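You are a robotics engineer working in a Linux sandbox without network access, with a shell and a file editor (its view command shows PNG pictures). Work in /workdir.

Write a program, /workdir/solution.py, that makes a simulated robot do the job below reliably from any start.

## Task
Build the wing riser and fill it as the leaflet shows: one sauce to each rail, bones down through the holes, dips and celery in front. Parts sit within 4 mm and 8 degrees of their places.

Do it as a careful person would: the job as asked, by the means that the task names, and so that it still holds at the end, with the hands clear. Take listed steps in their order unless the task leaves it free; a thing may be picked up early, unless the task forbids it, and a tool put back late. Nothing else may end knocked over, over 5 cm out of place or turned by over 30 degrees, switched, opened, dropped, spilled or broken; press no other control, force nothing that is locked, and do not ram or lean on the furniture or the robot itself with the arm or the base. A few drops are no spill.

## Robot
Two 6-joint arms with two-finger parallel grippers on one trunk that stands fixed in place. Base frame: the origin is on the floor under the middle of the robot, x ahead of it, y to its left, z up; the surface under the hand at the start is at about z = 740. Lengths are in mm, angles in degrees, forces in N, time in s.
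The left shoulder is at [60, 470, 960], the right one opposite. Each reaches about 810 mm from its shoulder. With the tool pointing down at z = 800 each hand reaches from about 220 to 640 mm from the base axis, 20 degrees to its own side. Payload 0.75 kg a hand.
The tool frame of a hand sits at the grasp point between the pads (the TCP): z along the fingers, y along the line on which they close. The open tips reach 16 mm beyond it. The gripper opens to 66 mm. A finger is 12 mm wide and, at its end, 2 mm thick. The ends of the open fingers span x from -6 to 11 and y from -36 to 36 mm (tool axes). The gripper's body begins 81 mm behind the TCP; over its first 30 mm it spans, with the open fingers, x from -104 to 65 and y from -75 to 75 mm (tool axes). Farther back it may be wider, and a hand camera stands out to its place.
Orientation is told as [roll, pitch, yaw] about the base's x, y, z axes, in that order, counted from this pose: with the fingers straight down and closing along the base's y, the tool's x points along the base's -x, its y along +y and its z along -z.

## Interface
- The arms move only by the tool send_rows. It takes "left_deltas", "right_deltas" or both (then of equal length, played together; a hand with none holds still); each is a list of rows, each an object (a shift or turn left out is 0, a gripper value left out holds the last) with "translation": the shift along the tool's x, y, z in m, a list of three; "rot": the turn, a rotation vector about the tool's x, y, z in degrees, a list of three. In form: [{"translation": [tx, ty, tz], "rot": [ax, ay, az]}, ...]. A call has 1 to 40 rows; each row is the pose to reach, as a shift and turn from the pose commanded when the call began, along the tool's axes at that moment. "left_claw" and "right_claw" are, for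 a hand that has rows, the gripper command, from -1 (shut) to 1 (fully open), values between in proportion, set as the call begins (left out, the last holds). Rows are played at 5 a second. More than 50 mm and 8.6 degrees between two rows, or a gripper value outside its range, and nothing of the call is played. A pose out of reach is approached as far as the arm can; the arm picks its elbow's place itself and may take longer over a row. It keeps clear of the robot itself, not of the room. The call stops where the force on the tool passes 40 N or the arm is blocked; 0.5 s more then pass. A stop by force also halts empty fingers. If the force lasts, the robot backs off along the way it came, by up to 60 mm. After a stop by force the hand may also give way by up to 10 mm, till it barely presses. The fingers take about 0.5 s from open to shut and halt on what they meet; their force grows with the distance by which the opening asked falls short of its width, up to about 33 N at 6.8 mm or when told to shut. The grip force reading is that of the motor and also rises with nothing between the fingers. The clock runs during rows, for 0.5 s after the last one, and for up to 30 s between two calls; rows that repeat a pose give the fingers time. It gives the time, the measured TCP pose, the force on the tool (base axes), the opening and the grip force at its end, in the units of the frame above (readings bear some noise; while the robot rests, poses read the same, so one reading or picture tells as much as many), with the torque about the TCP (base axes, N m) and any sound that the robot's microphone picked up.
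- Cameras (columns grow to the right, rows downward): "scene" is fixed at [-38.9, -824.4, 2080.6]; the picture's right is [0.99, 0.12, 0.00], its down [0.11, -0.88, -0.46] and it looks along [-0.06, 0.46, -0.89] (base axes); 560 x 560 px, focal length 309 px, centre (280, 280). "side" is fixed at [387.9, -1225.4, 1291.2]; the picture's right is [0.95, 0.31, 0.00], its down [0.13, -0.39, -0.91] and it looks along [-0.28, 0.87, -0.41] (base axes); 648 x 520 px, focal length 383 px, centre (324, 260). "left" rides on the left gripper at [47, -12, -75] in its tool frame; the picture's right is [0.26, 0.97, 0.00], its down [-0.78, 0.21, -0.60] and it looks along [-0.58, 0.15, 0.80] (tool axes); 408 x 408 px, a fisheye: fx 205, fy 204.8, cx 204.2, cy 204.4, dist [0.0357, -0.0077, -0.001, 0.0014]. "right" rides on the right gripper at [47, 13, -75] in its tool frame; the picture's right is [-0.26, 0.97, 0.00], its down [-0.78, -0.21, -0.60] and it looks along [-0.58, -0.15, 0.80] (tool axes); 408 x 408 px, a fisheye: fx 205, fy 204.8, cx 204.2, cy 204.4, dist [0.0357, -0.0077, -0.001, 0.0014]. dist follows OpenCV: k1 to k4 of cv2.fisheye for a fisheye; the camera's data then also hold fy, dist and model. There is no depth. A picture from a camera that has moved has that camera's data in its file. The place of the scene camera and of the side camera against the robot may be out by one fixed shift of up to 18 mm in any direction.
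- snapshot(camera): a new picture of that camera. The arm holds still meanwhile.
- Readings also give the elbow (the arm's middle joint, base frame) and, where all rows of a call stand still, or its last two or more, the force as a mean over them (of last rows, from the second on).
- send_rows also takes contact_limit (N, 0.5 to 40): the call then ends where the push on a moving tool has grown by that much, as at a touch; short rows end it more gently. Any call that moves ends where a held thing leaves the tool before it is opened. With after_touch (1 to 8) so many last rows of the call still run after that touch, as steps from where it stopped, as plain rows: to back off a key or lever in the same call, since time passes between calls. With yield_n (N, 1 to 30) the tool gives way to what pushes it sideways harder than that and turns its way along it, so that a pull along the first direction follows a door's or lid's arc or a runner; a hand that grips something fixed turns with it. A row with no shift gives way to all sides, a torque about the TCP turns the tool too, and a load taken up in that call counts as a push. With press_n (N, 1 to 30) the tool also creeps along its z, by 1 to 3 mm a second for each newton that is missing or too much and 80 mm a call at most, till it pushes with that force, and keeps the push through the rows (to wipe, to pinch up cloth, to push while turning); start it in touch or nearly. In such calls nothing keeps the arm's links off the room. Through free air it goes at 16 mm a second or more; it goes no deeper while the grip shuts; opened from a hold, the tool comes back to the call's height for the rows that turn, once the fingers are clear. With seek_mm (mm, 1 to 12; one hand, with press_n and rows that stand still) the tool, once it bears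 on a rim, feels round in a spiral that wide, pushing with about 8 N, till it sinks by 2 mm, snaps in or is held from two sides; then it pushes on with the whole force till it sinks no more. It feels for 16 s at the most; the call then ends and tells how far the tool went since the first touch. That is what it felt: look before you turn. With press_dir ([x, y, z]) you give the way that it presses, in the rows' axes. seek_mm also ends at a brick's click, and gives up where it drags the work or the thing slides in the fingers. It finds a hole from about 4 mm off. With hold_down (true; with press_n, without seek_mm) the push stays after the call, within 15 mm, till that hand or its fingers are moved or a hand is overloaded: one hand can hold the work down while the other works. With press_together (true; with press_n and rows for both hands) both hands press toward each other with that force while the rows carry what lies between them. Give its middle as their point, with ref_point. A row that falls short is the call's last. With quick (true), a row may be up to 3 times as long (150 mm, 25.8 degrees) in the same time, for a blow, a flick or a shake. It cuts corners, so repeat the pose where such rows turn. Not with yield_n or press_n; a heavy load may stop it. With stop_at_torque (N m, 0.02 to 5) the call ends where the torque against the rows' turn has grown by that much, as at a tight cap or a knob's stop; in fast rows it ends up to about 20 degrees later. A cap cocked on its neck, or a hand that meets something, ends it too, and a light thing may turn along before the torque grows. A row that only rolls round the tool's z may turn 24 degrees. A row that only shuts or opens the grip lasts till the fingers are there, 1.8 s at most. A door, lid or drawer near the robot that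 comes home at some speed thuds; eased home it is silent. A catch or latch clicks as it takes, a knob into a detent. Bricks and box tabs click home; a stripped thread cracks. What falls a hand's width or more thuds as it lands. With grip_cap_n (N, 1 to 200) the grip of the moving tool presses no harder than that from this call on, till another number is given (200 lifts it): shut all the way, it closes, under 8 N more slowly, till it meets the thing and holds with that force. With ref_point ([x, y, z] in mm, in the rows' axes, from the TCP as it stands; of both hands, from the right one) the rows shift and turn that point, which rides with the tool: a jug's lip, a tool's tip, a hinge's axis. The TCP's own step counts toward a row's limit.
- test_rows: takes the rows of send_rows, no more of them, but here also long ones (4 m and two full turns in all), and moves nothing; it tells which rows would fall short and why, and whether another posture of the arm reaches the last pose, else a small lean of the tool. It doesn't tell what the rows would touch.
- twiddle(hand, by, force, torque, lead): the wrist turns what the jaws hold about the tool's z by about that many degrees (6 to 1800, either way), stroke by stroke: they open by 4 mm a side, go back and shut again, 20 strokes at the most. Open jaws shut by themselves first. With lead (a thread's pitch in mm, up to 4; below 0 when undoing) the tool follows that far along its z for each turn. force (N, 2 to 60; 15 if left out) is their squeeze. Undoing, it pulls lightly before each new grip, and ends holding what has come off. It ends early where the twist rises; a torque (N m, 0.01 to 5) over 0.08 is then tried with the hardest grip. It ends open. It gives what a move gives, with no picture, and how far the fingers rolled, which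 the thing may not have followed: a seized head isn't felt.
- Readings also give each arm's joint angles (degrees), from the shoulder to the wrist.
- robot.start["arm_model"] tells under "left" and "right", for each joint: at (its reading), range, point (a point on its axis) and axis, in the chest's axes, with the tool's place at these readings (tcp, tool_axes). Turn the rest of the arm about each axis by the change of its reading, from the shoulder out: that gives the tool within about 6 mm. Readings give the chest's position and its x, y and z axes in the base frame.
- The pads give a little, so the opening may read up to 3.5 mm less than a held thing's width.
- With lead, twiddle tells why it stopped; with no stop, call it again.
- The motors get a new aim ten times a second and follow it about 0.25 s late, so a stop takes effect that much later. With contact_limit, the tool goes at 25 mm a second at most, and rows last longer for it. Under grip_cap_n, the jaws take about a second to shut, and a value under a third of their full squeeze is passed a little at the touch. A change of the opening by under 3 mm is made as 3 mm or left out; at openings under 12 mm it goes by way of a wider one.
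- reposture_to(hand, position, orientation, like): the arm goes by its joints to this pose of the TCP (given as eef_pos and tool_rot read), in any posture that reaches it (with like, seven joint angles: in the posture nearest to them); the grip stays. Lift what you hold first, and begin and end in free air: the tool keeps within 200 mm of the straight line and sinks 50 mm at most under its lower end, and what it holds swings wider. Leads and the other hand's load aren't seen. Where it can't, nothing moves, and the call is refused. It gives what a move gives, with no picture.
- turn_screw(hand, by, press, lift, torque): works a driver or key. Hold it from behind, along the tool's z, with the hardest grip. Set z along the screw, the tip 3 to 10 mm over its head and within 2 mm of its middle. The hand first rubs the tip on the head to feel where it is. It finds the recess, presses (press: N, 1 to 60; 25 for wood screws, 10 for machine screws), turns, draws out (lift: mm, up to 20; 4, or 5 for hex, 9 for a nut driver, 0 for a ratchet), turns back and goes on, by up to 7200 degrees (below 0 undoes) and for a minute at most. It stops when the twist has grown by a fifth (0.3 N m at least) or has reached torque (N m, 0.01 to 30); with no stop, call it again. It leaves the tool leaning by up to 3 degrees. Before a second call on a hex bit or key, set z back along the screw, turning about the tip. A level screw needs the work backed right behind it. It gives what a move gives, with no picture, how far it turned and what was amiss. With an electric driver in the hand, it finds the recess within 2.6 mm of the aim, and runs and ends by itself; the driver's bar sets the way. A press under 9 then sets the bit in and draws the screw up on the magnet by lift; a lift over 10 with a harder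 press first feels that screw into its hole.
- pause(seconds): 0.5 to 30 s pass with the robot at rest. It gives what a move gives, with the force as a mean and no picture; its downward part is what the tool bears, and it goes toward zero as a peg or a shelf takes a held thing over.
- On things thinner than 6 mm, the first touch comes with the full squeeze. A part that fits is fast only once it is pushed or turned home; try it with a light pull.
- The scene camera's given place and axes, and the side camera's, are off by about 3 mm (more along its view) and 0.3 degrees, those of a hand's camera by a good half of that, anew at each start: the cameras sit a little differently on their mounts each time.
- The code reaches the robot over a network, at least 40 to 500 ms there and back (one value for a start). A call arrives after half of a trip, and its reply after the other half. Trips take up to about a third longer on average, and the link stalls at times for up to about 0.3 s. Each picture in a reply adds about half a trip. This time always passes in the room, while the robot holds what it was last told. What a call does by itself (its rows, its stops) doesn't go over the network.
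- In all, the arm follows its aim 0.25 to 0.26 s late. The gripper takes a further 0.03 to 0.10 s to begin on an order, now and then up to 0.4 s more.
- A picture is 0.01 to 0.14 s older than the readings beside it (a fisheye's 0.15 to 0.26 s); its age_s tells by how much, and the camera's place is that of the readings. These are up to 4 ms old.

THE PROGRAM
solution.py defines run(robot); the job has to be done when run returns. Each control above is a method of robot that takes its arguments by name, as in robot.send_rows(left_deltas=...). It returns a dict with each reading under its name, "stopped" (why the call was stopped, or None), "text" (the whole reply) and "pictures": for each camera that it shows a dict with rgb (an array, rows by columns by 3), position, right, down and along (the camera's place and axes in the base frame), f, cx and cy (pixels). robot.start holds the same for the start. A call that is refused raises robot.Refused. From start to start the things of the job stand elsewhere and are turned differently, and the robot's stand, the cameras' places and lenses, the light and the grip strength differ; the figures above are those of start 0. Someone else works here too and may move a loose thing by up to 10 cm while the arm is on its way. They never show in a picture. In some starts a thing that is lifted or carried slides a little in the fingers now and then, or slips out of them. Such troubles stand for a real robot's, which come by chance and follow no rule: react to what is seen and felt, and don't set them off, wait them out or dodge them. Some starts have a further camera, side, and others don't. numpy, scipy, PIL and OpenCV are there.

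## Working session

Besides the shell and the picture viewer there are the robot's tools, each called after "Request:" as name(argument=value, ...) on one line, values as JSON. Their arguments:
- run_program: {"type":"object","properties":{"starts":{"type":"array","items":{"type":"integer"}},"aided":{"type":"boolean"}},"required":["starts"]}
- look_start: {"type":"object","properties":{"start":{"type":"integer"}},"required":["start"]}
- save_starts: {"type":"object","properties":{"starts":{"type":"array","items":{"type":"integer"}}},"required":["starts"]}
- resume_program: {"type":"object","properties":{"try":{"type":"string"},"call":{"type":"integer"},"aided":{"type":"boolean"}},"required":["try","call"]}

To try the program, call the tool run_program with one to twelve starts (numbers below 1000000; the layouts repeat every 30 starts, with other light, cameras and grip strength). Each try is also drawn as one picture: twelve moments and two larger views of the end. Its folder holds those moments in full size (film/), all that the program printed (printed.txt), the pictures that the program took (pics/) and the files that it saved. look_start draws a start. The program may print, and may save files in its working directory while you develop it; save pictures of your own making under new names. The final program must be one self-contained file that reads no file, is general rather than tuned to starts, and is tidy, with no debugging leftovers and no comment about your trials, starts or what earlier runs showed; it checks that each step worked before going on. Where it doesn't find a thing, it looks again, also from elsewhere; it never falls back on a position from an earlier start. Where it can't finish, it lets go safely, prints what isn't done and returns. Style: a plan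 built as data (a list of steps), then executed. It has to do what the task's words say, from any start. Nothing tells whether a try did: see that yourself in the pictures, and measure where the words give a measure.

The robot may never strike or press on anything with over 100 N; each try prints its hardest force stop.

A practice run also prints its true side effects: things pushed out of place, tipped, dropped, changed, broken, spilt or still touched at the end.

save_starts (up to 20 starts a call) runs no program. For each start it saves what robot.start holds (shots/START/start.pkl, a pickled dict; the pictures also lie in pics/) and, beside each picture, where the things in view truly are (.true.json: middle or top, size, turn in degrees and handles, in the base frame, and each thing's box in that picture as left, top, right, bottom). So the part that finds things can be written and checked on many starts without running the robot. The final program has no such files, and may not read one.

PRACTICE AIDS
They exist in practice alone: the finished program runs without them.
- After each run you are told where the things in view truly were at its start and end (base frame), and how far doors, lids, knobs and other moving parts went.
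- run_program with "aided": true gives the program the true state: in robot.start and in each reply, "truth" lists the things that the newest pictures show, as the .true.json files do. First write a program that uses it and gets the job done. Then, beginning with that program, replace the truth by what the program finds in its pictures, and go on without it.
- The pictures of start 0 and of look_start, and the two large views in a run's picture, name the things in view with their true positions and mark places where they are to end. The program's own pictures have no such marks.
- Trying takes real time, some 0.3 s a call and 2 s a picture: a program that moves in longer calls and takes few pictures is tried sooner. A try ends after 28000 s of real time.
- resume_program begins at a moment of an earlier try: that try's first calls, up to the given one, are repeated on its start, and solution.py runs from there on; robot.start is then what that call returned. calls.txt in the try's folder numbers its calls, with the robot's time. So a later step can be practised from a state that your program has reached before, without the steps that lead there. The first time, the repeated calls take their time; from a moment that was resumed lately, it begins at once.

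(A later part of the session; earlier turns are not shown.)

```bash
cd /workdir; cat src/j_finder.py src/k_job.py
```

```text
# ---------------------------------------------------------------- finding the parts

# How each kind lies at the start, and how closely: tilts and turn, then shifts.
LYING = {
    "board": (pose(Z * (TABLE + BOARD_THICKNESS)), (0.03, 0.03, 6, 25, 25, 0.2)),
    "pan": (pose(Z * TRAY), (0.3, 0.3, 2.5, 4, 4, 1)),
    "side": (pose(Z * TRAY), (0.7, 0.7, 3, 5, 5, 1)),
    "rail": (pose(Z * (TRAY + 8)), (0.3, 0.3, 2, 4, 4, 1)),
    "lollipop": (pose(Z * (TRAY + MEAT_RADIUS), Y * 85), (0.1, 2, 6, 4, 4, 1)),
    "cup": (pose(Z * TRAY), (0.2, 0.2, 0.1, 4, 4, 1)),
    "celery": (pose(Z * TRAY), (2, 0.5, 6, 4, 4, 1)),
}
PARTS = ([("pan", None)] + [("rail", None)] * 3 + [("side", None)] * 2 + [("cup", colour) for colour in ("red", "green", "pale")]
         + [("lollipop", colour) for colour in ("yellow", "brown", "red")] * 3 + [("celery", None)] * 2)
TALLEST = 125.0
BETWEEN_VIEWS = spread_of(0.8, 0.8, 0.8, 2.5, 2.5, 2.5)
View = namedtuple("View", "hand joints picture camera top")


@functools.lru_cache(None)
def shape_of(kind, colour=None):
    return board_shape() if kind == "board" else KINDS[kind].shape(*[colour] * bool(colour))


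def lying_spread(kind):
    change = adjoint(pose(turn=LYING[kind][0][:3, :3].T))
    return change @ spread_of(*LYING[kind][1]) @ change.T


class TopView:
    """A picture's cues, thrown onto the plane of the trays."""
    STEP, HALF = 1.5, 330

    def __init__(self, picture, camera, middle):
        self.eye, self.corner = camera[:3, 3], middle[:2] - self.HALF
        line = np.arange(0, 2 * self.HALF, self.STEP)
        grid = np.dstack([*np.meshgrid(line + self.corner[0], line + self.corner[1]), np.full((len(line),) * 2, TRAY)])
        pixels = picture.project(apply(inverse(camera), grid))
        clear = lookup(picture.clear, pixels) > 0.99
        clear[[0, -1]] = clear[:, [0, -1]] = False
        self.cues = np.where(clear, [cv2.GaussianBlur(lookup(cue, pixels), (0, 0), 0.8) for cue in picture.cues], np.nan)

    def read(self, cue, points, shifts):
        """The cues at these points under each of these level shifts; NaN where the picture doesn't show them."""
        scale = (self.eye[2] - TRAY) / np.maximum(self.eye[2] - points[:, 2], 20) / self.STEP
        cells = [np.clip(((points[:, k] - self.eye[k] + shifts[:, k, None]) * scale + (self.eye[k] - self.corner[k]) / self.STEP
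                          + 0.5).astype(np.int32), 0, self.cues.shape[1] - 1) for k in (1, 0)]
        return self.cues[cue, cells[0], cells[1]]

    def contrast(self, shape, where, shifts, slack):
        """How well the shape's outline parts its colours from the rest, under each of these shifts."""
        index, outward = shape.outline(apply(inverse(where), self.eye))
        scores = []
        for cue in np.unique(shape.cue[index]):
            if CUES[cue] != "any" and (CUES[cue] != "light" or shape.rim.all()):
                own = np.flatnonzero(shape.cue[index] == cue)
                own = own[::len(own) // 36 + 1]
                inner, outer = (self.read(cue, apply(where, shape.points[index[own]] + way * outward[own]), shifts)
                                for way in (-slack, slack))
                step = np.clip(inner - outer, -0.5, 1)
                scores.append(np.nansum(step, 1) / np.maximum(np.isfinite(step).sum(1), 0.75 * len(own)))
        return np.min(scores, 0) if scores else np.zeros(len(shifts))

    def proposals(self, kind, colour, reach, slack=3.0):
        """Poses at which a part may lie, the likeliest first."""
        shape, lying, found = shape_of(kind, colour), LYING[kind][0], []
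        turns = KINDS[kind].turns if kind in ("pan", "rail", "celery", "cup") else 1
        yaws = np.arange(0, 360 / turns, 1.8 * slack / shape.radius / RAD)
        main, heart = np.bincount(shape.cue[shape.cue != CUES.index("any")]).argmax(), apply(lying, shape.heart)
        line = np.arange(-40, 40, 1.3 * slack)
        near = np.dstack(np.meshgrid(line, line)).reshape(-1, 2)
        for tile in itertools.product(np.arange(-reach, reach + 1, 80), repeat=2):
            spot = np.r_[self.corner + self.HALF + tile, 0]
            shifts = near[(self.read(main, spot + heart + AROUND, near) > 0.5).sum(1) >= 2]
            for yaw in yaws if len(shifts) else ():
                where = pose(spot, Z * yaw) @ lying
                scores = self.contrast(shape, where, shifts, slack)
                found += [(scores[k], shifted(where, np.r_[shifts[k], 0])) for k in np.argsort(-scores)[:12] if scores[k] > 0.3]
        kept = []
        for score, where in sorted(found, key=lambda entry: -entry[0]):
            if all(np.linalg.norm(where[:3, 3] - other[:3, 3]) > 7 * slack or angle(where[:3, 0], other[:3, 0]) > 150 and turns == 1
                   for _, other in kept):
                kept.append((score, where))
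        return kept


class Finder(Worker):
    """Finds the board and the parts, and finds again what has gone from its place."""

    def __init__(self, robot):
        super().__init__(robot)
        self.board = self.world.create("board", shape_of("board"))
        self.missing = [self.world.create(kind, shape_of(kind, colour), colour) for kind, colour in PARTS]

    def survey(self, hand, spot, swing, distance=280.0):
        """Take a picture of a spot from above, leaning away from the shoulder and swung round by so much."""
        way = unit(0.55 * heading(bearing(spot - shoulder(hand)) + swing) - Z)
        self.floor = TABLE + TALLEST
        try:
            return self.go_and_see(hand, spot, distance, lambda ways: 6 * ways @ way) and self.picture(hand)
        finally:
            self.floor = TRAY

    def suppose(self, thing, where):
        """Start the thing off at a pose found in a picture."""
        self.world.put(thing, None, where, lying_spread(thing.kind))

    def spot_board(self, hand, picture, spot):
        """Look for the board's outline, then for the turn at which its grooves and pockets fit."""
        world, fits = self.world, []
        for _, where in TopView(picture, world.camera(hand), spot).proposals("board", None, 160, slack=10)[:1]:
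            for quarter in range(4):
                self.suppose(self.board, where @ pose(turn=Z * 90 * quarter))
                fit = world.compare(hand, picture, self.board)[0]
                fits.append((fit.edges * fit.seen, fit.edges, self.board.local))
        fits.sort(key=lambda fit: -fit[0])
        if fits and fits[0][0] > max(150, 1.25 * fits[1][0]) and fits[0][1] > 0.66:
            self.suppose(self.board, fits[0][2])
            world.things.append(self.board)

    def find_board(self, hands, first_spot=(520, 20)):
        """Find the board, and calibrate the arms by looking at it from several sides."""
        world = self.world
        for hand in hands:
            spots, good = itertools.cycle([first_spot, (500, 130), (500, -100), (430, 20), (620, 20)]), 0
            for swing in (0, -70, 70, -30, 30, 0, -90, 90, -50, 50):
                known = self.board in world.things
                spot = world.where(self.board)[:3, 3] - Y * SIDE[hand] * 30 + 5 * Z if known else np.r_[next(spots), TABLE]
                picture = self.survey(hand, spot, swing, 240 if good else 300)
                if picture and not known:
                    self.spot_board(hand, picture, spot)
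                good += bool(picture) and self.board in world.things and world.observe(hand, picture, self.board, edges=0.62)[1]
                if good == 4:
                    break
            self.rest(hand)
            if good < 2:
                raise Trouble(f"the {hand} camera doesn't find the board")
        self.board.views = 3

    def overlaps(self, shape, where):
        cloud = apply(where, shape.cloud)
        return any((other.shape.distance(apply(inverse(self.world.where(other)), cloud)) < 1).mean() > 0.12
                   for other in self.world.things)

    def view(self, hand, picture, spot):
        """Check the known things against a picture, and keep it for the search."""
        world = self.world
        for thing in sorted(world.things, key=lambda thing: -thing.views):
            if np.linalg.norm(world.where(thing)[:3, 3] - world.camera(hand)[:3, 3]) < 420:
                fit, good = world.observe(hand, picture, thing, edges=0.55, inside=0.65)
                thing.views = min(thing.views + 1, 3) if good else thing.views - (fit.seen > 25)
        return View(hand, world.joints[hand], picture, world.camera(hand), TopView(picture, world.camera(hand), spot))

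    def fit(self, view, thing, where, spread):
        back = inverse(view.camera)
        return match(view.picture, thing.shape, back @ where, [(s, back @ at) for s, at in self.world.bodies(view.hand)], spread)

    def support(self, views, thing, where):
        """How many edge samples speak for this pose in all the pictures, less those against; 0 if it doesn't convince."""
        fits = [fit for view in views for fit in [self.fit(view, thing, where, BETWEEN_VIEWS)] if fit.seen > 15]
        seen, edges, inside = np.reshape([(fit.seen, fit.edges, fit.inside) for fit in fits], (-1, 3)).T
        if ((edges > 0.65) & (inside > 0.7)).sum() < 2 or seen @ edges < 0.6 * seen.sum() or seen @ inside < 0.7 * seen.sum():
            return 0
        return seen @ (edges - 0.3 - 2 * (1 - inside))

    def guesses(self, views, thing):
        """Poses at which single pictures show a thing of this kind."""
        found = []
        for view in views:
            for _, where in view.top.proposals(thing.kind, thing.colour, 160)[:5]:
                fit = NO_MATCH if self.overlaps(thing.shape, where) else self.fit(view, thing, where, lying_spread(thing.kind))
                if fit.seen > 20 and fit.edges > 0.55 and fit.inside > 0.7:
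                    found.append(where @ small_pose(fit.twist))
        return found

    def search(self, views):
        """Give up the loose things that the pictures contradict, and look in them for the missing ones."""
        world, new = self.world, []
        for thing in [thing for thing in world.things if thing.views <= 0 and not thing.step and thing is not self.board]:
            self.forget(thing)
        for sort in dict.fromkeys((thing.kind, thing.colour) for thing in self.missing):
            wanted = [thing for thing in self.missing if (thing.kind, thing.colour) == sort]
            guesses = self.guesses(views, wanted[0])
            for thing in wanted:
                guesses = [where for where in guesses if not self.overlaps(thing.shape, where)]
                scores = [self.support(views, thing, where) for where in guesses]
                if max(scores, default=0) <= 0:
                    break
                self.suppose(thing, guesses[np.argmax(scores)])
                self.missing.remove(thing)
                world.things.append(thing)
                new.append(thing)
        for view in views:
            now = world.joints[view.hand]
            world.moved(view.hand, view.joints)
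            for thing in new:
                thing.views += world.observe(view.hand, view.picture, thing, edges=0.6, inside=0.7)[1]
            world.moved(view.hand, now)

    def forget(self, thing):
        self.world.things.remove(thing)
        self.missing.append(thing)
        thing.parent, thing.step, thing.views = None, None, 0

    def look_over(self, hand, spots, swings):
        pictures = ((self.survey(hand, spot, swing), spot) for spot, swing in zip(spots, swings))
        self.search([self.view(hand, picture, spot) for picture, spot in pictures if picture])
        self.rest(hand)

    def find_parts(self, hands):
        """Look over the counter on both sides of the board till every part has been seen twice."""
        world, middle = self.world, self.world.where(self.board)[1, 3]
        grid = [(430, 250), (600, 250), (600, 400), (430, 400), (500, 320)]
        for swings, spots in [((0, 30, -30, 0, 60), grid), ((-50, -40, 40, 60, -70), grid), ((70, 60, 0, -50, 0), grid),
                              ((0,) * 5, [(430, 90), (620, 110), (680, 320), (600, 540), (430, 540)])]:
            for hand in hands:
                self.look_over(hand, [np.array([x, middle - SIDE[hand] * y, TRAY + 10]) for x, y in spots], swings)
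                if not self.missing and all(thing.views > 1 for thing in world.things if not thing.step):
                    return

    def find_again(self, thing):
        """Search about the place from which a part or the board has gone, then the whole counter."""
        world, spot = self.world, np.r_[self.world.where(thing)[:2, 3], TRAY + 10]
        if thing.parent in SIDE:
            self.forget(thing)
        hands = sorted((hand for hand in SIDE if not world.held(hand)), key=lambda hand: np.linalg.norm(shoulder(hand) - spot))
        for hand in hands:
            self.rest(hand)
        if thing is self.board or thing.step:
            world.things.remove(self.board)
            self.find_board(hands[:1], spot[:2])
            return
        for other in world.things:
            if np.linalg.norm(world.where(other)[:3, 3] - spot) < 200:
                other.views = 1
        for swings in [(0, -50, 50, 25), (-25, 80, -80, 0)]:
            self.look_over(hands[0], [spot + 40 * heading(90 * k + swings[0]) for k in range(4)], swings)
            if not self.missing:
                return
        self.find_parts(hands)


# ---------------------------------------------------------------- the job

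Step = namedtuple("Step", "kind colour place")
Way = namedtuple("Way", "cost thing hand grip turn taking meeting_pose")
FOOD = ("lollipop", "cup", "celery")


def build_plan(board):
    """The leaflet's steps, with each part's place on the board; of like places, the one hardest to reach comes first."""
    def hardest_first(places):
        return sorted(places, key=lambda place: -min(np.linalg.norm(apply(board, place) - shoulder(hand)) for hand in SIDE))

    rails = [np.array([RISER_X + (k - 1) * STEP_RUN, 0, top - GROOVE_DEPTH]) for k, top in enumerate(STEP_TOPS)]
    plan = [("pan", None, (RISER_X, 0, 0))]
    plan += [("side", None, (RISER_X, y, -GROOVE_DEPTH)) for y in (-GROOVE_Y, GROOVE_Y)]
    plan += [("rail", None, place) for place in rails]
    for colour, rail in zip(("yellow", "brown", "red"), rails[::-1]):
        holes = [rail + (0, k * HOLE_PITCH, RAIL_THICKNESS + MEAT_SEAT) for k in (0, 1, -1)]
        plan += [("lollipop", colour, place) for place in hardest_first(holes)]
    plan += [("cup", colour, (FRONT_X, k * POCKET_PITCH, -POCKET_DEPTH)) for k, colour in ((1, "pale"), (0, "red"), (-1, "green"))]
    plan += [("celery", None, (FRONT_X, y, -POCKET_DEPTH)) for y in (CELERY_Y, -CELERY_Y)]
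    return [Step(kind, colour, pose(place)) for kind, colour, place in plan]


class Job(Finder):
    """Chooses a part, a hand and a grip for each step, and carries it out."""

    def __init__(self, robot):
        super().__init__(robot)
        self.todo = build_plan(pose())

    def placed(self, kind):
        return [thing for thing in self.world.things if thing.kind == kind and thing.step]

    def carriers(self, step):
        if step.kind == "rail":
            return self.placed("side")
        if step.kind == "lollipop":
            return [rail for rail in self.placed("rail") if abs(rail.step.place[0, 3] - step.place[0, 3]) < 1]
        return [self.board]

    def seat(self, step):
        """Where a step's part belongs, going by where the parts that carry it have been seen."""
        place = step.place
        if step.kind == "rail":
            right, left = [apply(side.local @ inverse(side.step.place), place[:3, 3] + Y * side.step.place[1, 3])
                           for side in sorted(self.carriers(step), key=lambda side: side.step.place[1, 3])]
            place = frame(Z, left - right, (left + right) / 2)
        if step.kind == "lollipop":
            rail = self.carriers(step)[0]
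            holes = apply(rail.local, [(0, k * HOLE_PITCH, RAIL_THICKNESS + MEAT_SEAT) for k in (-1, 0, 1)])
            place = pose(min(holes, key=lambda hole: np.linalg.norm(hole - place[:3, 3])))
        return self.world.where(self.board) @ place

    def in_place(self, thing, step):
        sideways, height, tilt = miss(thing, self.world.where(thing), self.seat(step))
        return thing.parent not in SIDE and sideways < (5 if thing.kind == "celery" else 4) and abs(height) < 3.5 and tilt < 9

    # ------------------------------------------------------------ choosing

    def candidates(self, step):
        """The parts worth planning for: one begun with, the nearest rail, the piece of meat that suits the place's distance."""
        world = self.world
        free = [t for t in world.things if (t.kind, t.colour) == step[:2] and not t.step]
        if not free:
            raise Trouble(f"no {step.kind} is found")
        begun = [thing for thing in free if thing.parent is not None]
        if begun:
            return begun
        if step.kind == "rail":
            return [min(free, key=lambda thing: world.where(thing)[0, 3])]
        if step.kind == "lollipop":
            def far(where):
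                return np.linalg.norm(where[:3, 3] - shoulder("right"))
            rank = sum(far(self.seat(other)) < far(self.seat(step)) - 1 for other in self.todo if other[:2] == step[:2])
            return [sorted(free, key=lambda thing: far(world.where(thing)))[min(rank, len(free) - 1)]]
        return free

    def best_way(self, thing, seat, where=None, both_hands=True):
        """How a part gets to a seat from where it is, or from another pose: with one hand, or with both in turn."""
        world, kind, scene = self.world, KINDS[thing.kind], self.things_scene([thing])
        held = thing.parent if thing.parent in SIDE and where is None else None
        sources = [Hold(thing)] if held else [
            Site(world, hand, thing, world.where(thing) if where is None else where, lift_of(thing), scene) for hand in SIDE]
        targets = {hand: Site(world, hand, thing, shifted(seat, Z * kind.drop), kind.entry - kind.drop, scene, kind.tilts, hand == held)
                   for hand in SIDE}
        ways = []
        for source in sources:
            cost, g = choose_grip(source, targets[source.hand])
            ways.append(Way(cost, thing, source.hand, source.grip(g), targets[source.hand].turn(g), None, None))
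        for source in sources if both_hands and thing.kind != "cup" and min(way.cost for way in ways) > 2 else ():
            cost, g, taking, meeting_pose = choose_handover(world, thing, source, targets[OTHER[source.hand]], scene)
            ways.append(Way(cost + 2, thing, source.hand, source.grip(g), None, taking, meeting_pose))
        return min(ways, key=lambda way: way.cost)

    def out_of_reach(self, thing, seat):
        """Whether the board has to be drawn nearer for this rail's seat."""
        kind, scene = KINDS[thing.kind], self.things_scene([thing])
        return thing.kind == "rail" and self.board.origin is None and thing.parent is None and all(
            np.isinf(choose_grip(Site(self.world, hand, thing, seat, kind.entry, scene, kind.tilts))[0]) for hand in SIDE)

    def stations(self, thing):
        """Free places to set a part down on its way: where it or its like came from, or at the board's front."""
        def on_board(place):
            return Place(lambda: self.world.where(self.board) @ place, [self.board])

        if thing.parent in SIDE:
            yield Place(thing.origin.copy, [])
        for step in self.todo if thing.kind == "cup" else ():
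            if step.kind == "cup" and step.colour != thing.colour:
                yield on_board(step.place)
            if step.kind == "celery":
                yield from (on_board(shifted(step.place, (x, 0, POCKET_DEPTH))) for x in (0, -15, 15))
        for other in self.placed("cup" if thing.kind == "celery" else thing.kind):
            for yaw in (0, 45, 90, 135) if thing.kind == "celery" else (0,):
                if other.origin is not None:
                    yield Place((other.origin @ pose(turn=Z * yaw)).copy, [])

    def station(self, thing, seat):
        """The best place from which a part that can't go straight to its seat can be taken anew."""
        best, least = None, np.inf
        for place in self.stations(thing):
            cost = self.best_way(thing, place.seat(), both_hands=False).cost
            if cost < least:
                cost += self.best_way(thing, seat, place.seat()).cost
            if cost < least:
                best, least = place, cost
            if least < 4:
                break
        if best is None:
            raise Trouble(f"no hand can bring the {thing} to its place")
        return best

    # ------------------------------------------------------------ doing

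    def bring(self, thing, place):
        """Carry a part to a place, planning anew from how it sits in the fingers."""
        for _ in range(4):
            way = self.best_way(thing, place.seat())
            if np.isinf(way.cost):
                break
            if thing.parent not in SIDE:
                self.pick_up(way.hand, thing, way.grip)
            elif way.taking:
                self.hand_over(way.hand, thing, way.taking, way.meeting_pose)
            else:
                return self.put_down(way.hand, thing, place, way.turn)
        raise Trouble(f"the {thing} can't be brought to its place as it is")

    def carry_out(self, step):
        place, things = Place(functools.partial(self.seat, step), self.carriers(step)), self.candidates(step)
        thing = things[0]
        if not self.in_place(thing, step):
            cost, thing = min((self.best_way(thing, place.seat()) for thing in things), key=lambda way: way.cost)[:2]
            if np.isinf(cost) and self.out_of_reach(thing, place.seat()):
                self.draw_nearer(self.board, 36)
                cost = self.best_way(thing, place.seat()).cost
            if np.isinf(cost):
                self.bring(thing, self.station(thing, place.seat()))
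            self.bring(thing, place)
            if not self.in_place(thing, step):
                raise Trouble(f"the {thing} doesn't sit in its place")
        self.world.attach(thing, self.board)
        thing.step = step

    def recover(self, trouble):
        """Bring the hands clear, see what they still hold, and find what has gone."""
        world = self.world
        for hand in sorted(SIDE, key=lambda hand: bool(world.held(hand))):
            self.come_clear(hand)
        if isinstance(trouble, Lost):
            self.find_again(trouble.thing)
        elif self.missing:
            self.find_parts([hand for hand in SIDE if not world.held(hand)])
        for hand in SIDE:
            if world.held(hand):
                self.check_hold(hand)

    def insist(self, action, *arguments):
        """Try an action, and after each trouble recover and try again."""
        trouble = None
        for _ in range(7):
            try:
                if trouble:
                    self.recover(trouble)
                return action(*arguments)
            except Trouble as error:
                trouble = error
        raise trouble

    def inspect(self):
        """Look at the finished riser from both sides; what doesn't sit in its place goes back into the plan."""
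        world, spot = self.world, apply(self.world.where(self.board), [0, 0, 40])
        parts = [thing for thing in world.things if thing.step]
        for thing in parts:
            thing.views = 1
            world.loosen(thing, spread_of(*LET_GO))
        for hand in SIDE:
            for swing in (-50, 30):
                picture = self.survey(hand, spot, swing, 240)
                if picture:
                    self.view(hand, picture, spot)
            self.rest(hand)
        for thing in parts:
            if thing.kind in FOOD and not self.in_place(thing, thing.step):
                self.todo.append(thing.step)
                thing.step = None

    def work(self):
        for hand in SIDE:
            self.rest(hand)
        self.find_board(SIDE)
        self.find_parts(SIDE)
        self.back = max(apply(self.world.where(thing), thing.shape.cloud)[:, 0].max() for thing in self.world.things) + 45
        self.todo = build_plan(self.world.where(self.board))
        for _ in range(2):
            while self.todo:
                self.insist(self.carry_out, self.todo[0])
                self.todo.pop(0)
            self.insist(self.inspect)
            if not self.todo:
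                return

    def set_free(self, hand):
        """Put back what the hand holds, or else lower it till it is nearly down, and take the hand away."""
        world, thing = self.world, self.world.held(hand)
        if thing:
            try:
                self.bring(thing, Place(thing.origin.copy, []))
            except Trouble:
                if thing.parent == hand:
                    room = self.scene(hand).clearance(apply(world.where(thing), thing.shape.cloud), 300)
                    self.glide(hand, shifted(world.tool(hand), -Z * room), pace=8, free=False)
                    self.let_go(hand, thing.grip)
                    world.attach(thing, None)
        self.come_clear(hand)
        self.rest(hand)


def run(robot):
    job = Job(robot)
    try:
        job.work()
    except Trouble as trouble:
        print(f"Stopped: {trouble}.")
    for hand in SIDE:
        try:
            job.set_free(hand)
        except Trouble as trouble:
            print(f"The {hand} hand stays where it is: {trouble}.")
    left = [" ".join(filter(None, (step.colour, step.kind))) for step in job.todo]
    print("Not done: " + ", ".join(left) + "." if left else "The wing riser is built and filled.")
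```

```bash
cd /workdir; cat dev/dbg.py dev/load.py dev/dv.py dev/ed.py; cat dev/t12.py; ls runs; du -sh runs; df -h . | tail -1
```

```text
import pickle,time,sys
np.set_printoptions(precision=1,suppress=True,linewidth=170)
class Proxy:
    def __init__(s,r): s.r=r; s.calls=0; s.truth={}; s.Refused=r.Refused; s.start=r.start; s.pics=0
    def __getattr__(s,n):
        f=getattr(s.r,n)
        def g(**k):
            s.calls+=1; out=f(**k)
            if 'truth' in out: s.truth=out['truth']
            if n=='snapshot': s.pics+=1
            if out.get('stopped'): log('  STOP',s.calls,out['stopped'])
            odd=[l for l in out.get('text','').split('\n') if l and 'joints allow' not in l and not l.startswith(('time','left_','right_','chest','every row','picture','camera')) and n!='snapshot']
            if odd and not out.get('stopped'): log('  TEXT',s.calls,n,' | '.join(odd)[:200])
            return out
        return g
DUMP=[]
_observe=World.observe
def observe(self,hand,picture,thing,*a,**k):
    before=inverse(self.camera(hand))@self.where(thing)
    m,ok=_observe(self,hand,picture,thing,*a,**k)
    d=DUMP[-1]; d['res'].append((0,str(thing),ok,m.seen,m.edges,m.inside,m.misfit,m.twist,before))
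    record(self,hand)
    return m,ok
_picture=Rig.picture
def picture(self,hand):
    p=_picture(self,hand); W=self.world
    DUMP.append(dict(hand=hand,jpg=cv2.imencode('.png',p.rgb)[1],width=W.widths[hand],mount=W.mount(hand),res=[],call=ROBOT.calls,grey=self.greys[hand],lens=(p.focal,p.centre,p.dist),joints=dict(W.joints)))
    record(W,hand); return p
Rig.picture=picture
def record(self,hand):
    d=DUMP[-1]
    d['things']=[(t.kind,t.colour,inverse(self.camera(hand))@self.where(t)) for t in self.things]; d['camera']=self.camera(hand)
    d['other']=(self.widths[OTHER[hand]],inverse(self.camera(hand))@self.tool(OTHER[hand]))
World.observe=observe
GREYS={}
def dump():
    for d in DUMP: d['id']=None
    pickle.dump(DUMP,open('dump.pkl','wb')); pickle.dump(STATES,open('states.pkl','wb'))
COL={'lemon':'yellow','barbecue':'brown','buffalo':'red'}
def tlist(t): return t['things'] if isinstance(t,dict) else t
def vs_truth(W,thing):
    T=[t for t in tlist(ROBOT.truth) if {'lollipop':'lolli'}.get(thing.kind,thing.kind) in t['name']]
    if not T: return ''
    P=W.where(thing); c=apply(P,{'side':(0,0,58.5),'rail':(0,0,5),'pan':(0,0,8),'lollipop':(0,0,-22.8),'board':(0,0,-8)}.get(thing.kind,(0,0,0)))
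    t=min(T,key=lambda t:np.linalg.norm(t['centre']-c))
    return 'est-true %s tilt %.1f/%s yaw %.1f/%s'%(c-t['centre'],angle(P[:3,2],Z),t['tilt'],bearing(P[:3,0])-90,t['yaw'])
LOGF=None
def log(*a):
    global LOGF
    LOGF=LOGF or open('log.txt','w',buffering=1); print(*a,file=LOGF)
STATES=[]
def snap(job,tag):
    W=job.world; ix=lambda n:(W.things.index(n) if n in W.things else None) if isinstance(n,Thing) else n
    STATES.append(dict(tag=tag,call=ROBOT.calls,mounts=W.mounts,joints=dict(W.joints),errors={h:e.copy() for h,e in W.errors.items()},cov=W.covariance.astype(np.float64).copy(),widths=dict(W.widths),back=job.back,states=[t.states for t in W.things],extra=[(t.views,t.grip and tuple(t.grip),t.origin) for t in W.things],greys=job.greys,
      things=[(t.kind,t.colour,ix(t.parent),t.local.copy(),tuple(t.step) if t.step else None) for t in W.things],todo=[tuple(s) for s in getattr(job,'todo',[])],command=dict(job.command),way=dict(job.way),bias={h:b.copy() for h,b in job.bias.items()}))
def at(job): return 'c%d p%d t%.0f'%(ROBOT.calls,len(DUMP),job.reply['time'])
def wrap_method(cls,name,before=None,after=None):
    f=getattr(cls,name)
    def g(self,*a,**k):
        if before: before(self,*a,**k)
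        r=f(self,*a,**k)
        if after: after(self,r,*a,**k)
        return r
    setattr(cls,name,g)
LAST={}
def lean(W,thing,grip): return angle((W.where(thing)@grip.pose)[:3,2],-Z)
wrap_method(Job,'best_way',after=lambda s,r,*a,**k:LAST.update(cost=r.cost))
wrap_method(Job,'carry_out',lambda s,step:(snap(s,'step'),log('#%d %s cpu%.0f STEP %d %s %s'%(len(STATES)-1,at(s),time.process_time(),20-len(s.todo),step.kind,step.colour))))
wrap_method(Job,'pick_up',lambda s,h,t,g:log('  %s pick %s cost %.1f lean %.0f at %s'%(at(s),h[0],LAST['cost'],lean(s.world,t,g),g.pose[:3,3])))
wrap_method(Job,'hand_over',lambda s,h,t,g,m:(snap(s,'over'),log('  #%d %s over cost %.1f at %s'%(len(STATES)-1,at(s),LAST['cost'],g.pose[:3,3]))))
wrap_method(Job,'take',after=lambda s,r,h,t,g:log('    %s took w%.1f f%.1f local %s'%(at(s),s.world.widths[h],s.reply[h+'_finger_force'],twist_of(t.local@g.pose))))
def put(s,h,t,p,turn):
    snap(s,'put'); LAST.update(seat=lambda:p.seat()@turn,hand=h,thing=t); log('  #%d %s put %s cost %.1f tilt %.0f'%(len(STATES)-1,at(s),h[0],LAST['cost'],angle(turn[:3,2],Z)))
def state(s,tag):
    W=s.world; t=LAST['thing']; h=LAST['hand']; seat=LAST['seat'](); d=twist_of(inverse(seat)@W.where(t))
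    log('    %s %s off %s rot %s w%.1f F%s'%(at(s),tag,W.where(t)[:3,3]-seat[:3,3],d[:3],W.widths[h],np.round(s.reply[h+'_ft_force'])))
wrap_method(Job,'put_down',put,lambda s,*a:(state(s,'free'),LAST.pop('thing')))
wrap_method(Job,'run_in',after=lambda s,*a:LAST.update(tag='over'))
wrap_method(Job,'run_on',after=lambda s,*a:LAST.update(tag='DOWN'))
wrap_method(Job,'check_hold',after=lambda s,r,h,*b,watcher=None:(r.count(s.world.held(h))<1+bool(watcher) and log('    %s hold seen %d of %d'%(at(s),r.count(s.world.held(h)),1+bool(watcher))),LAST.get('tag') and 'thing' in LAST and state(s,LAST.pop('tag')+' w'*bool(watcher))))
wrap_method(Job,'draw_nearer',lambda s,t,d:log('  %s draw %s from %s'%(at(s),t,s.world.where(t)[:3,3])),lambda s,r,t,d:log('  %s drawn to %s yaw %.1f'%(at(s),s.world.where(t)[:3,3],bearing(s.world.where(t)[:3,0]))))
wrap_method(Job,'recover',lambda s,t:(snap(s,'trouble'),log('  #%d %s TROUBLE %s'%(len(STATES)-1,at(s),t)),TROUBLES.append('%d:%s'%(20-len(s.todo),str(t)[:70]))))
wrap_method(Job,'search',after=lambda s,r,v:log('  %s searched, missing %s'%(at(s),[str(t) for t in s.missing] if len(s.missing)<6 else len(s.missing))))
wrap_method(Job,'inspect',after=lambda s,r:log('  %s inspected'%at(s),'; '.join('%s v%d %.1f %.1f %.0f'%(t.kind[:3],t.views,*miss(t,s.world.where(t),s.seat(t.step))) for t in s.world.things if t.step)))
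wrap_method(Job,'__init__',after=lambda s,*a:LAST.update(job=s))
TROUBLES=[]
_run=run
def run(robot):
    global ROBOT
    import traceback
    ROBOT=Proxy(robot)
    try: _run(ROBOT)
    except Exception as e: log(traceback.format_exc()); print('CRASH',repr(e))
    job=LAST['job']; print(at(job),'cpu%.0f'%time.process_time(),TROUBLES[:8]); snap(job,'end'); dump()
import glob,os,pickle,sys
_src=''.join(open(f).read() for f in sorted(glob.glob('/workdir/src/[a-z]_*.py')))
open('/tmp/_all.py','w').write(_src)
exec(compile(_src,'/tmp/_all.py','exec'))
np.set_printoptions(precision=2,suppress=True,linewidth=170)
def save(im,f='/tmp/v.png'): cv2.imwrite(f,np.ascontiguousarray(im[...,::-1]))
def tile(ims,c):
    ims=list(ims)+[ims[0]*0]*(-len(ims)%c); return np.vstack([np.hstack(ims[i:i+c]) for i in range(0,len(ims),c)])
def read_tool(r,h): return pose(r[h+'_eef_pos'],Rotation.from_euler('xyz',r[h+'_tool_rot'],degrees=True).as_matrix()@FINGERS_DOWN)
def read_q(r,h): return solve(h,read_tool(r,h))
def cam_pose(p):
    U,_,V=np.linalg.svd(np.c_[p['right'],p['down'],p['along']]); return pose(p['position'],U@V)
def things(r):
    t=r['truth']; return t['things'] if isinstance(t,dict) else t
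def overlay(pic,bodies,s=2,color=(0,255,0),im=None):
    if im is None:
        im=cv2.resize(pic.rgb,None,fx=s,fy=s,interpolation=cv2.INTER_CUBIC)
        c,_=cv2.findContours(cv2.resize(pic.clear,None,fx=s,fy=s).astype(np.uint8),cv2.RETR_LIST,cv2.CHAIN_APPROX_NONE); cv2.drawContours(im,c,-1,(0,120,255),1)
    for i,(sh,M) in enumerate(bodies):
        o=Outline(pic,sh,M,bodies[:i]+bodies[i+1:],np.eye(6)*.01)
        if o.count>=6:
            for u in o.pixels: cv2.circle(im,tuple(np.round(((u+.5)*s-.5)*16).astype(int).tolist()),10 if s>1.5 else 4,color,-1,cv2.LINE_AA,4)
    return im
def new_world(st):
    return World({h:inverse(read_tool(st,h))@cam_pose(st['pictures'][h]) for h in SIDE},{h:read_q(st,h) for h in SIDE})
def greys(st): return {h:grey_point(st['pictures'][h]['rgb']) for h in SIDE}

def make_shape(k,c): return board_shape() if k=='board' else KINDS[k].shape(*([c] if c else []))
def restore(run,i=-1):
    S=pickle.load(open(sorted(glob.glob(f'/workdir/runs/{run}/states.pkl'))[-1],'rb'))[i]
    W=World(S['mounts'],S['joints']); W.errors=S['errors']; W.widths=S['widths']
    for k,c,p,l,st in S['things']: t=W.add(k,make_shape(k,c),c); t.local=l; t.step=Step(*st) if st else None
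    for t,(k,c,p,l,st) in zip(W.things,S['things']): t.parent=W.things[p] if isinstance(p,int) else p
    for t,e in zip(W.things,S.get('extra',[])): t.views,t.grip,t.origin=e; t.grip=Grip(*t.grip) if isinstance(t.grip,tuple) else Grip(None,t.grip,(t.grip or 0)+12,0)
    W.covariance=S['cov']
    for t,st in zip(W.things,S.get('states',[])): t.states=st
    job=Job.__new__(Job); job.world=W; job.back=S['back']; job.floor=TRAY; job.board=[t for t in W.things if t.kind=='board'][0]; job.missing=[]; job.front=S.get('front',300); job.todo=[Step(*s) for s in S['todo']]
    return job

def _add(W,k,sh,c=None): t=W.create(k,sh,c); W.things.append(t); return t
World.add=_add
# dv.py RUN idx... : overlays from dump.pkl ; no idx: list
from load import *
import functools
@functools.lru_cache(None)
def shp(k,c): return board_shape() if k=='board' else KINDS[k].shape(*([c] if c else []))
def pic_of(d):
    f,c,dist=d['lens']; return Picture(dict(rgb=cv2.imdecode(d['jpg'],1),f=f[0],fy=f[1],cx=c[0],cy=c[1],dist=dist),d['grey'],d['mount'],d['width'])
def getrun(r): return pickle.load(open(sorted(glob.glob(f'/workdir/runs/{r}/dump.pkl'))[-1],'rb'))
def line(i,d): return '%d c%d %s '%(i,d['call'],d['hand'][0])+' '.join('%s%s(%d %.2f %.2f %.0f)'%('' if r[2] else '!',r[1].replace(' lollipop','L').replace(' ',''),*r[3:7]) for r in d['res'])
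if __name__=='__main__':
    D=getrun(sys.argv[1]); a=sys.argv[2:]
    if a and ':' in a[0]:
        lo,hi=a[0].split(':')
        for i in range(len(D))[int(lo or 0):int(hi or 9999)]: print(line(i,D[i]))
    else:
        ims=[]; s=1.25 if len(a)>2 else 2
        for i in map(int,a):
            d=D[i]; print(line(i,d)); p=pic_of(d); im=overlay(p,[(shp(k,c),M) for k,c,M in d['things']],s)[::-1,::-1].copy(); cv2.putText(im,str(i),(3,14),0,.5,(255,255,0),1); ims.append(im)
        save(tile(ims,min(3,len(ims))))
def sub(p,a,b):
    p='/workdir/'+(p if '/' in p else 'src/'+p); s=open(p).read(); assert s.count(a)>=1,(p,a); open(p,'w').write(s.replace(a,b))
def cut(p,a,z,b):
    "replace from a up to (not including) z; z None = end"
    p='/workdir/'+(p if '/' in p else 'src/'+p); s=open(p).read(); i=s.index(a); j=len(s) if z is None else s.index(z,i+1); open(p,'w').write(s[:i]+b+s[j:])
# planner feasibility over layouts
from lay import *
import time
def tag(w): return (w.hand[0].upper() if not w.taking else w.hand[0]+OTHER[w.hand][0])+'%.0f'%(w.cost-2*bool(w.taking)) if w.cost<99 else 'XX'
def fake(s):
    W=layout(s); job=Job.__new__(Job); job.world=W; job.board=[t for t in W.things if t.kind=='board'][0]; job.missing=[]; job.floor=TRAY
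    job.back=45+max(apply(W.where(t),t.shape.cloud)[:,0].max() for t in W.things); job.front=min(apply(W.where(t),t.shape.cloud)[:,0].min() for t in W.things); job.todo=build_plan(W.where(job.board)); return job
def put(job,t,P):
    if t.origin is None: t.origin=job.world.where(t)
    t.parent=job.board; t.local=inverse(job.board.local)@P
if __name__=='__main__':
 lo=int(os.environ.get('FROM',0)); hi=int(os.environ.get('TO',20))
 for s in map(int,sys.argv[1:]):
    job=fake(s); W=job.world; t0=time.time(); line=[]
    for i in range(hi):
        step=job.todo[0]; seat=job.seat(step); C=job.candidates(step); t=C[0]; pre=''
        if i>=lo:
            w=min((job.best_way(t,seat) for t in C),key=lambda w:w.cost); t=w.thing
            if np.isinf(w.cost) and job.out_of_reach(t,seat):
                job.board.origin=job.board.local.copy(); job.board.local[0,3]-=31; pre='<b'; seat=job.seat(step); w=job.best_way(t,seat)
            if np.isinf(w.cost):
                    try: p=job.station(t,seat); pre+='[%s %s%s]'%(tag(job.best_way(t,p.seat())),'P' if p.carriers else 'T',p.seat()[:2,3].round()); put(job,t,p.seat()); w=job.best_way(t,seat)
                    except Trouble: pass
            line.append('%-3s'%(pre+tag(w)+'h'*(w.grip.width==47))+('~' if w.turn is not None and w.turn[2,2]<.9999 else '')+(' |' if i in(0,2,5,8,11,14,17) else ''))
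        put(job,t,seat); t.step=step; job.todo.pop(0)
    print('%2d'%s,' '.join(line),'%.0fs'%(time.time()-t0),flush=True)
013_start0
013_start3
014_start3
015_start1
015_start11
015_start15
015_start18
015_start28
015_start4
016_start30
016_start42
016_start44
016_start45
017_start30
017_start42
018_start34
019_start30
019_start34
019_start42
019_start48
1.1G	runs
/dev/vda        252G  3.0G   79G   4% /
```

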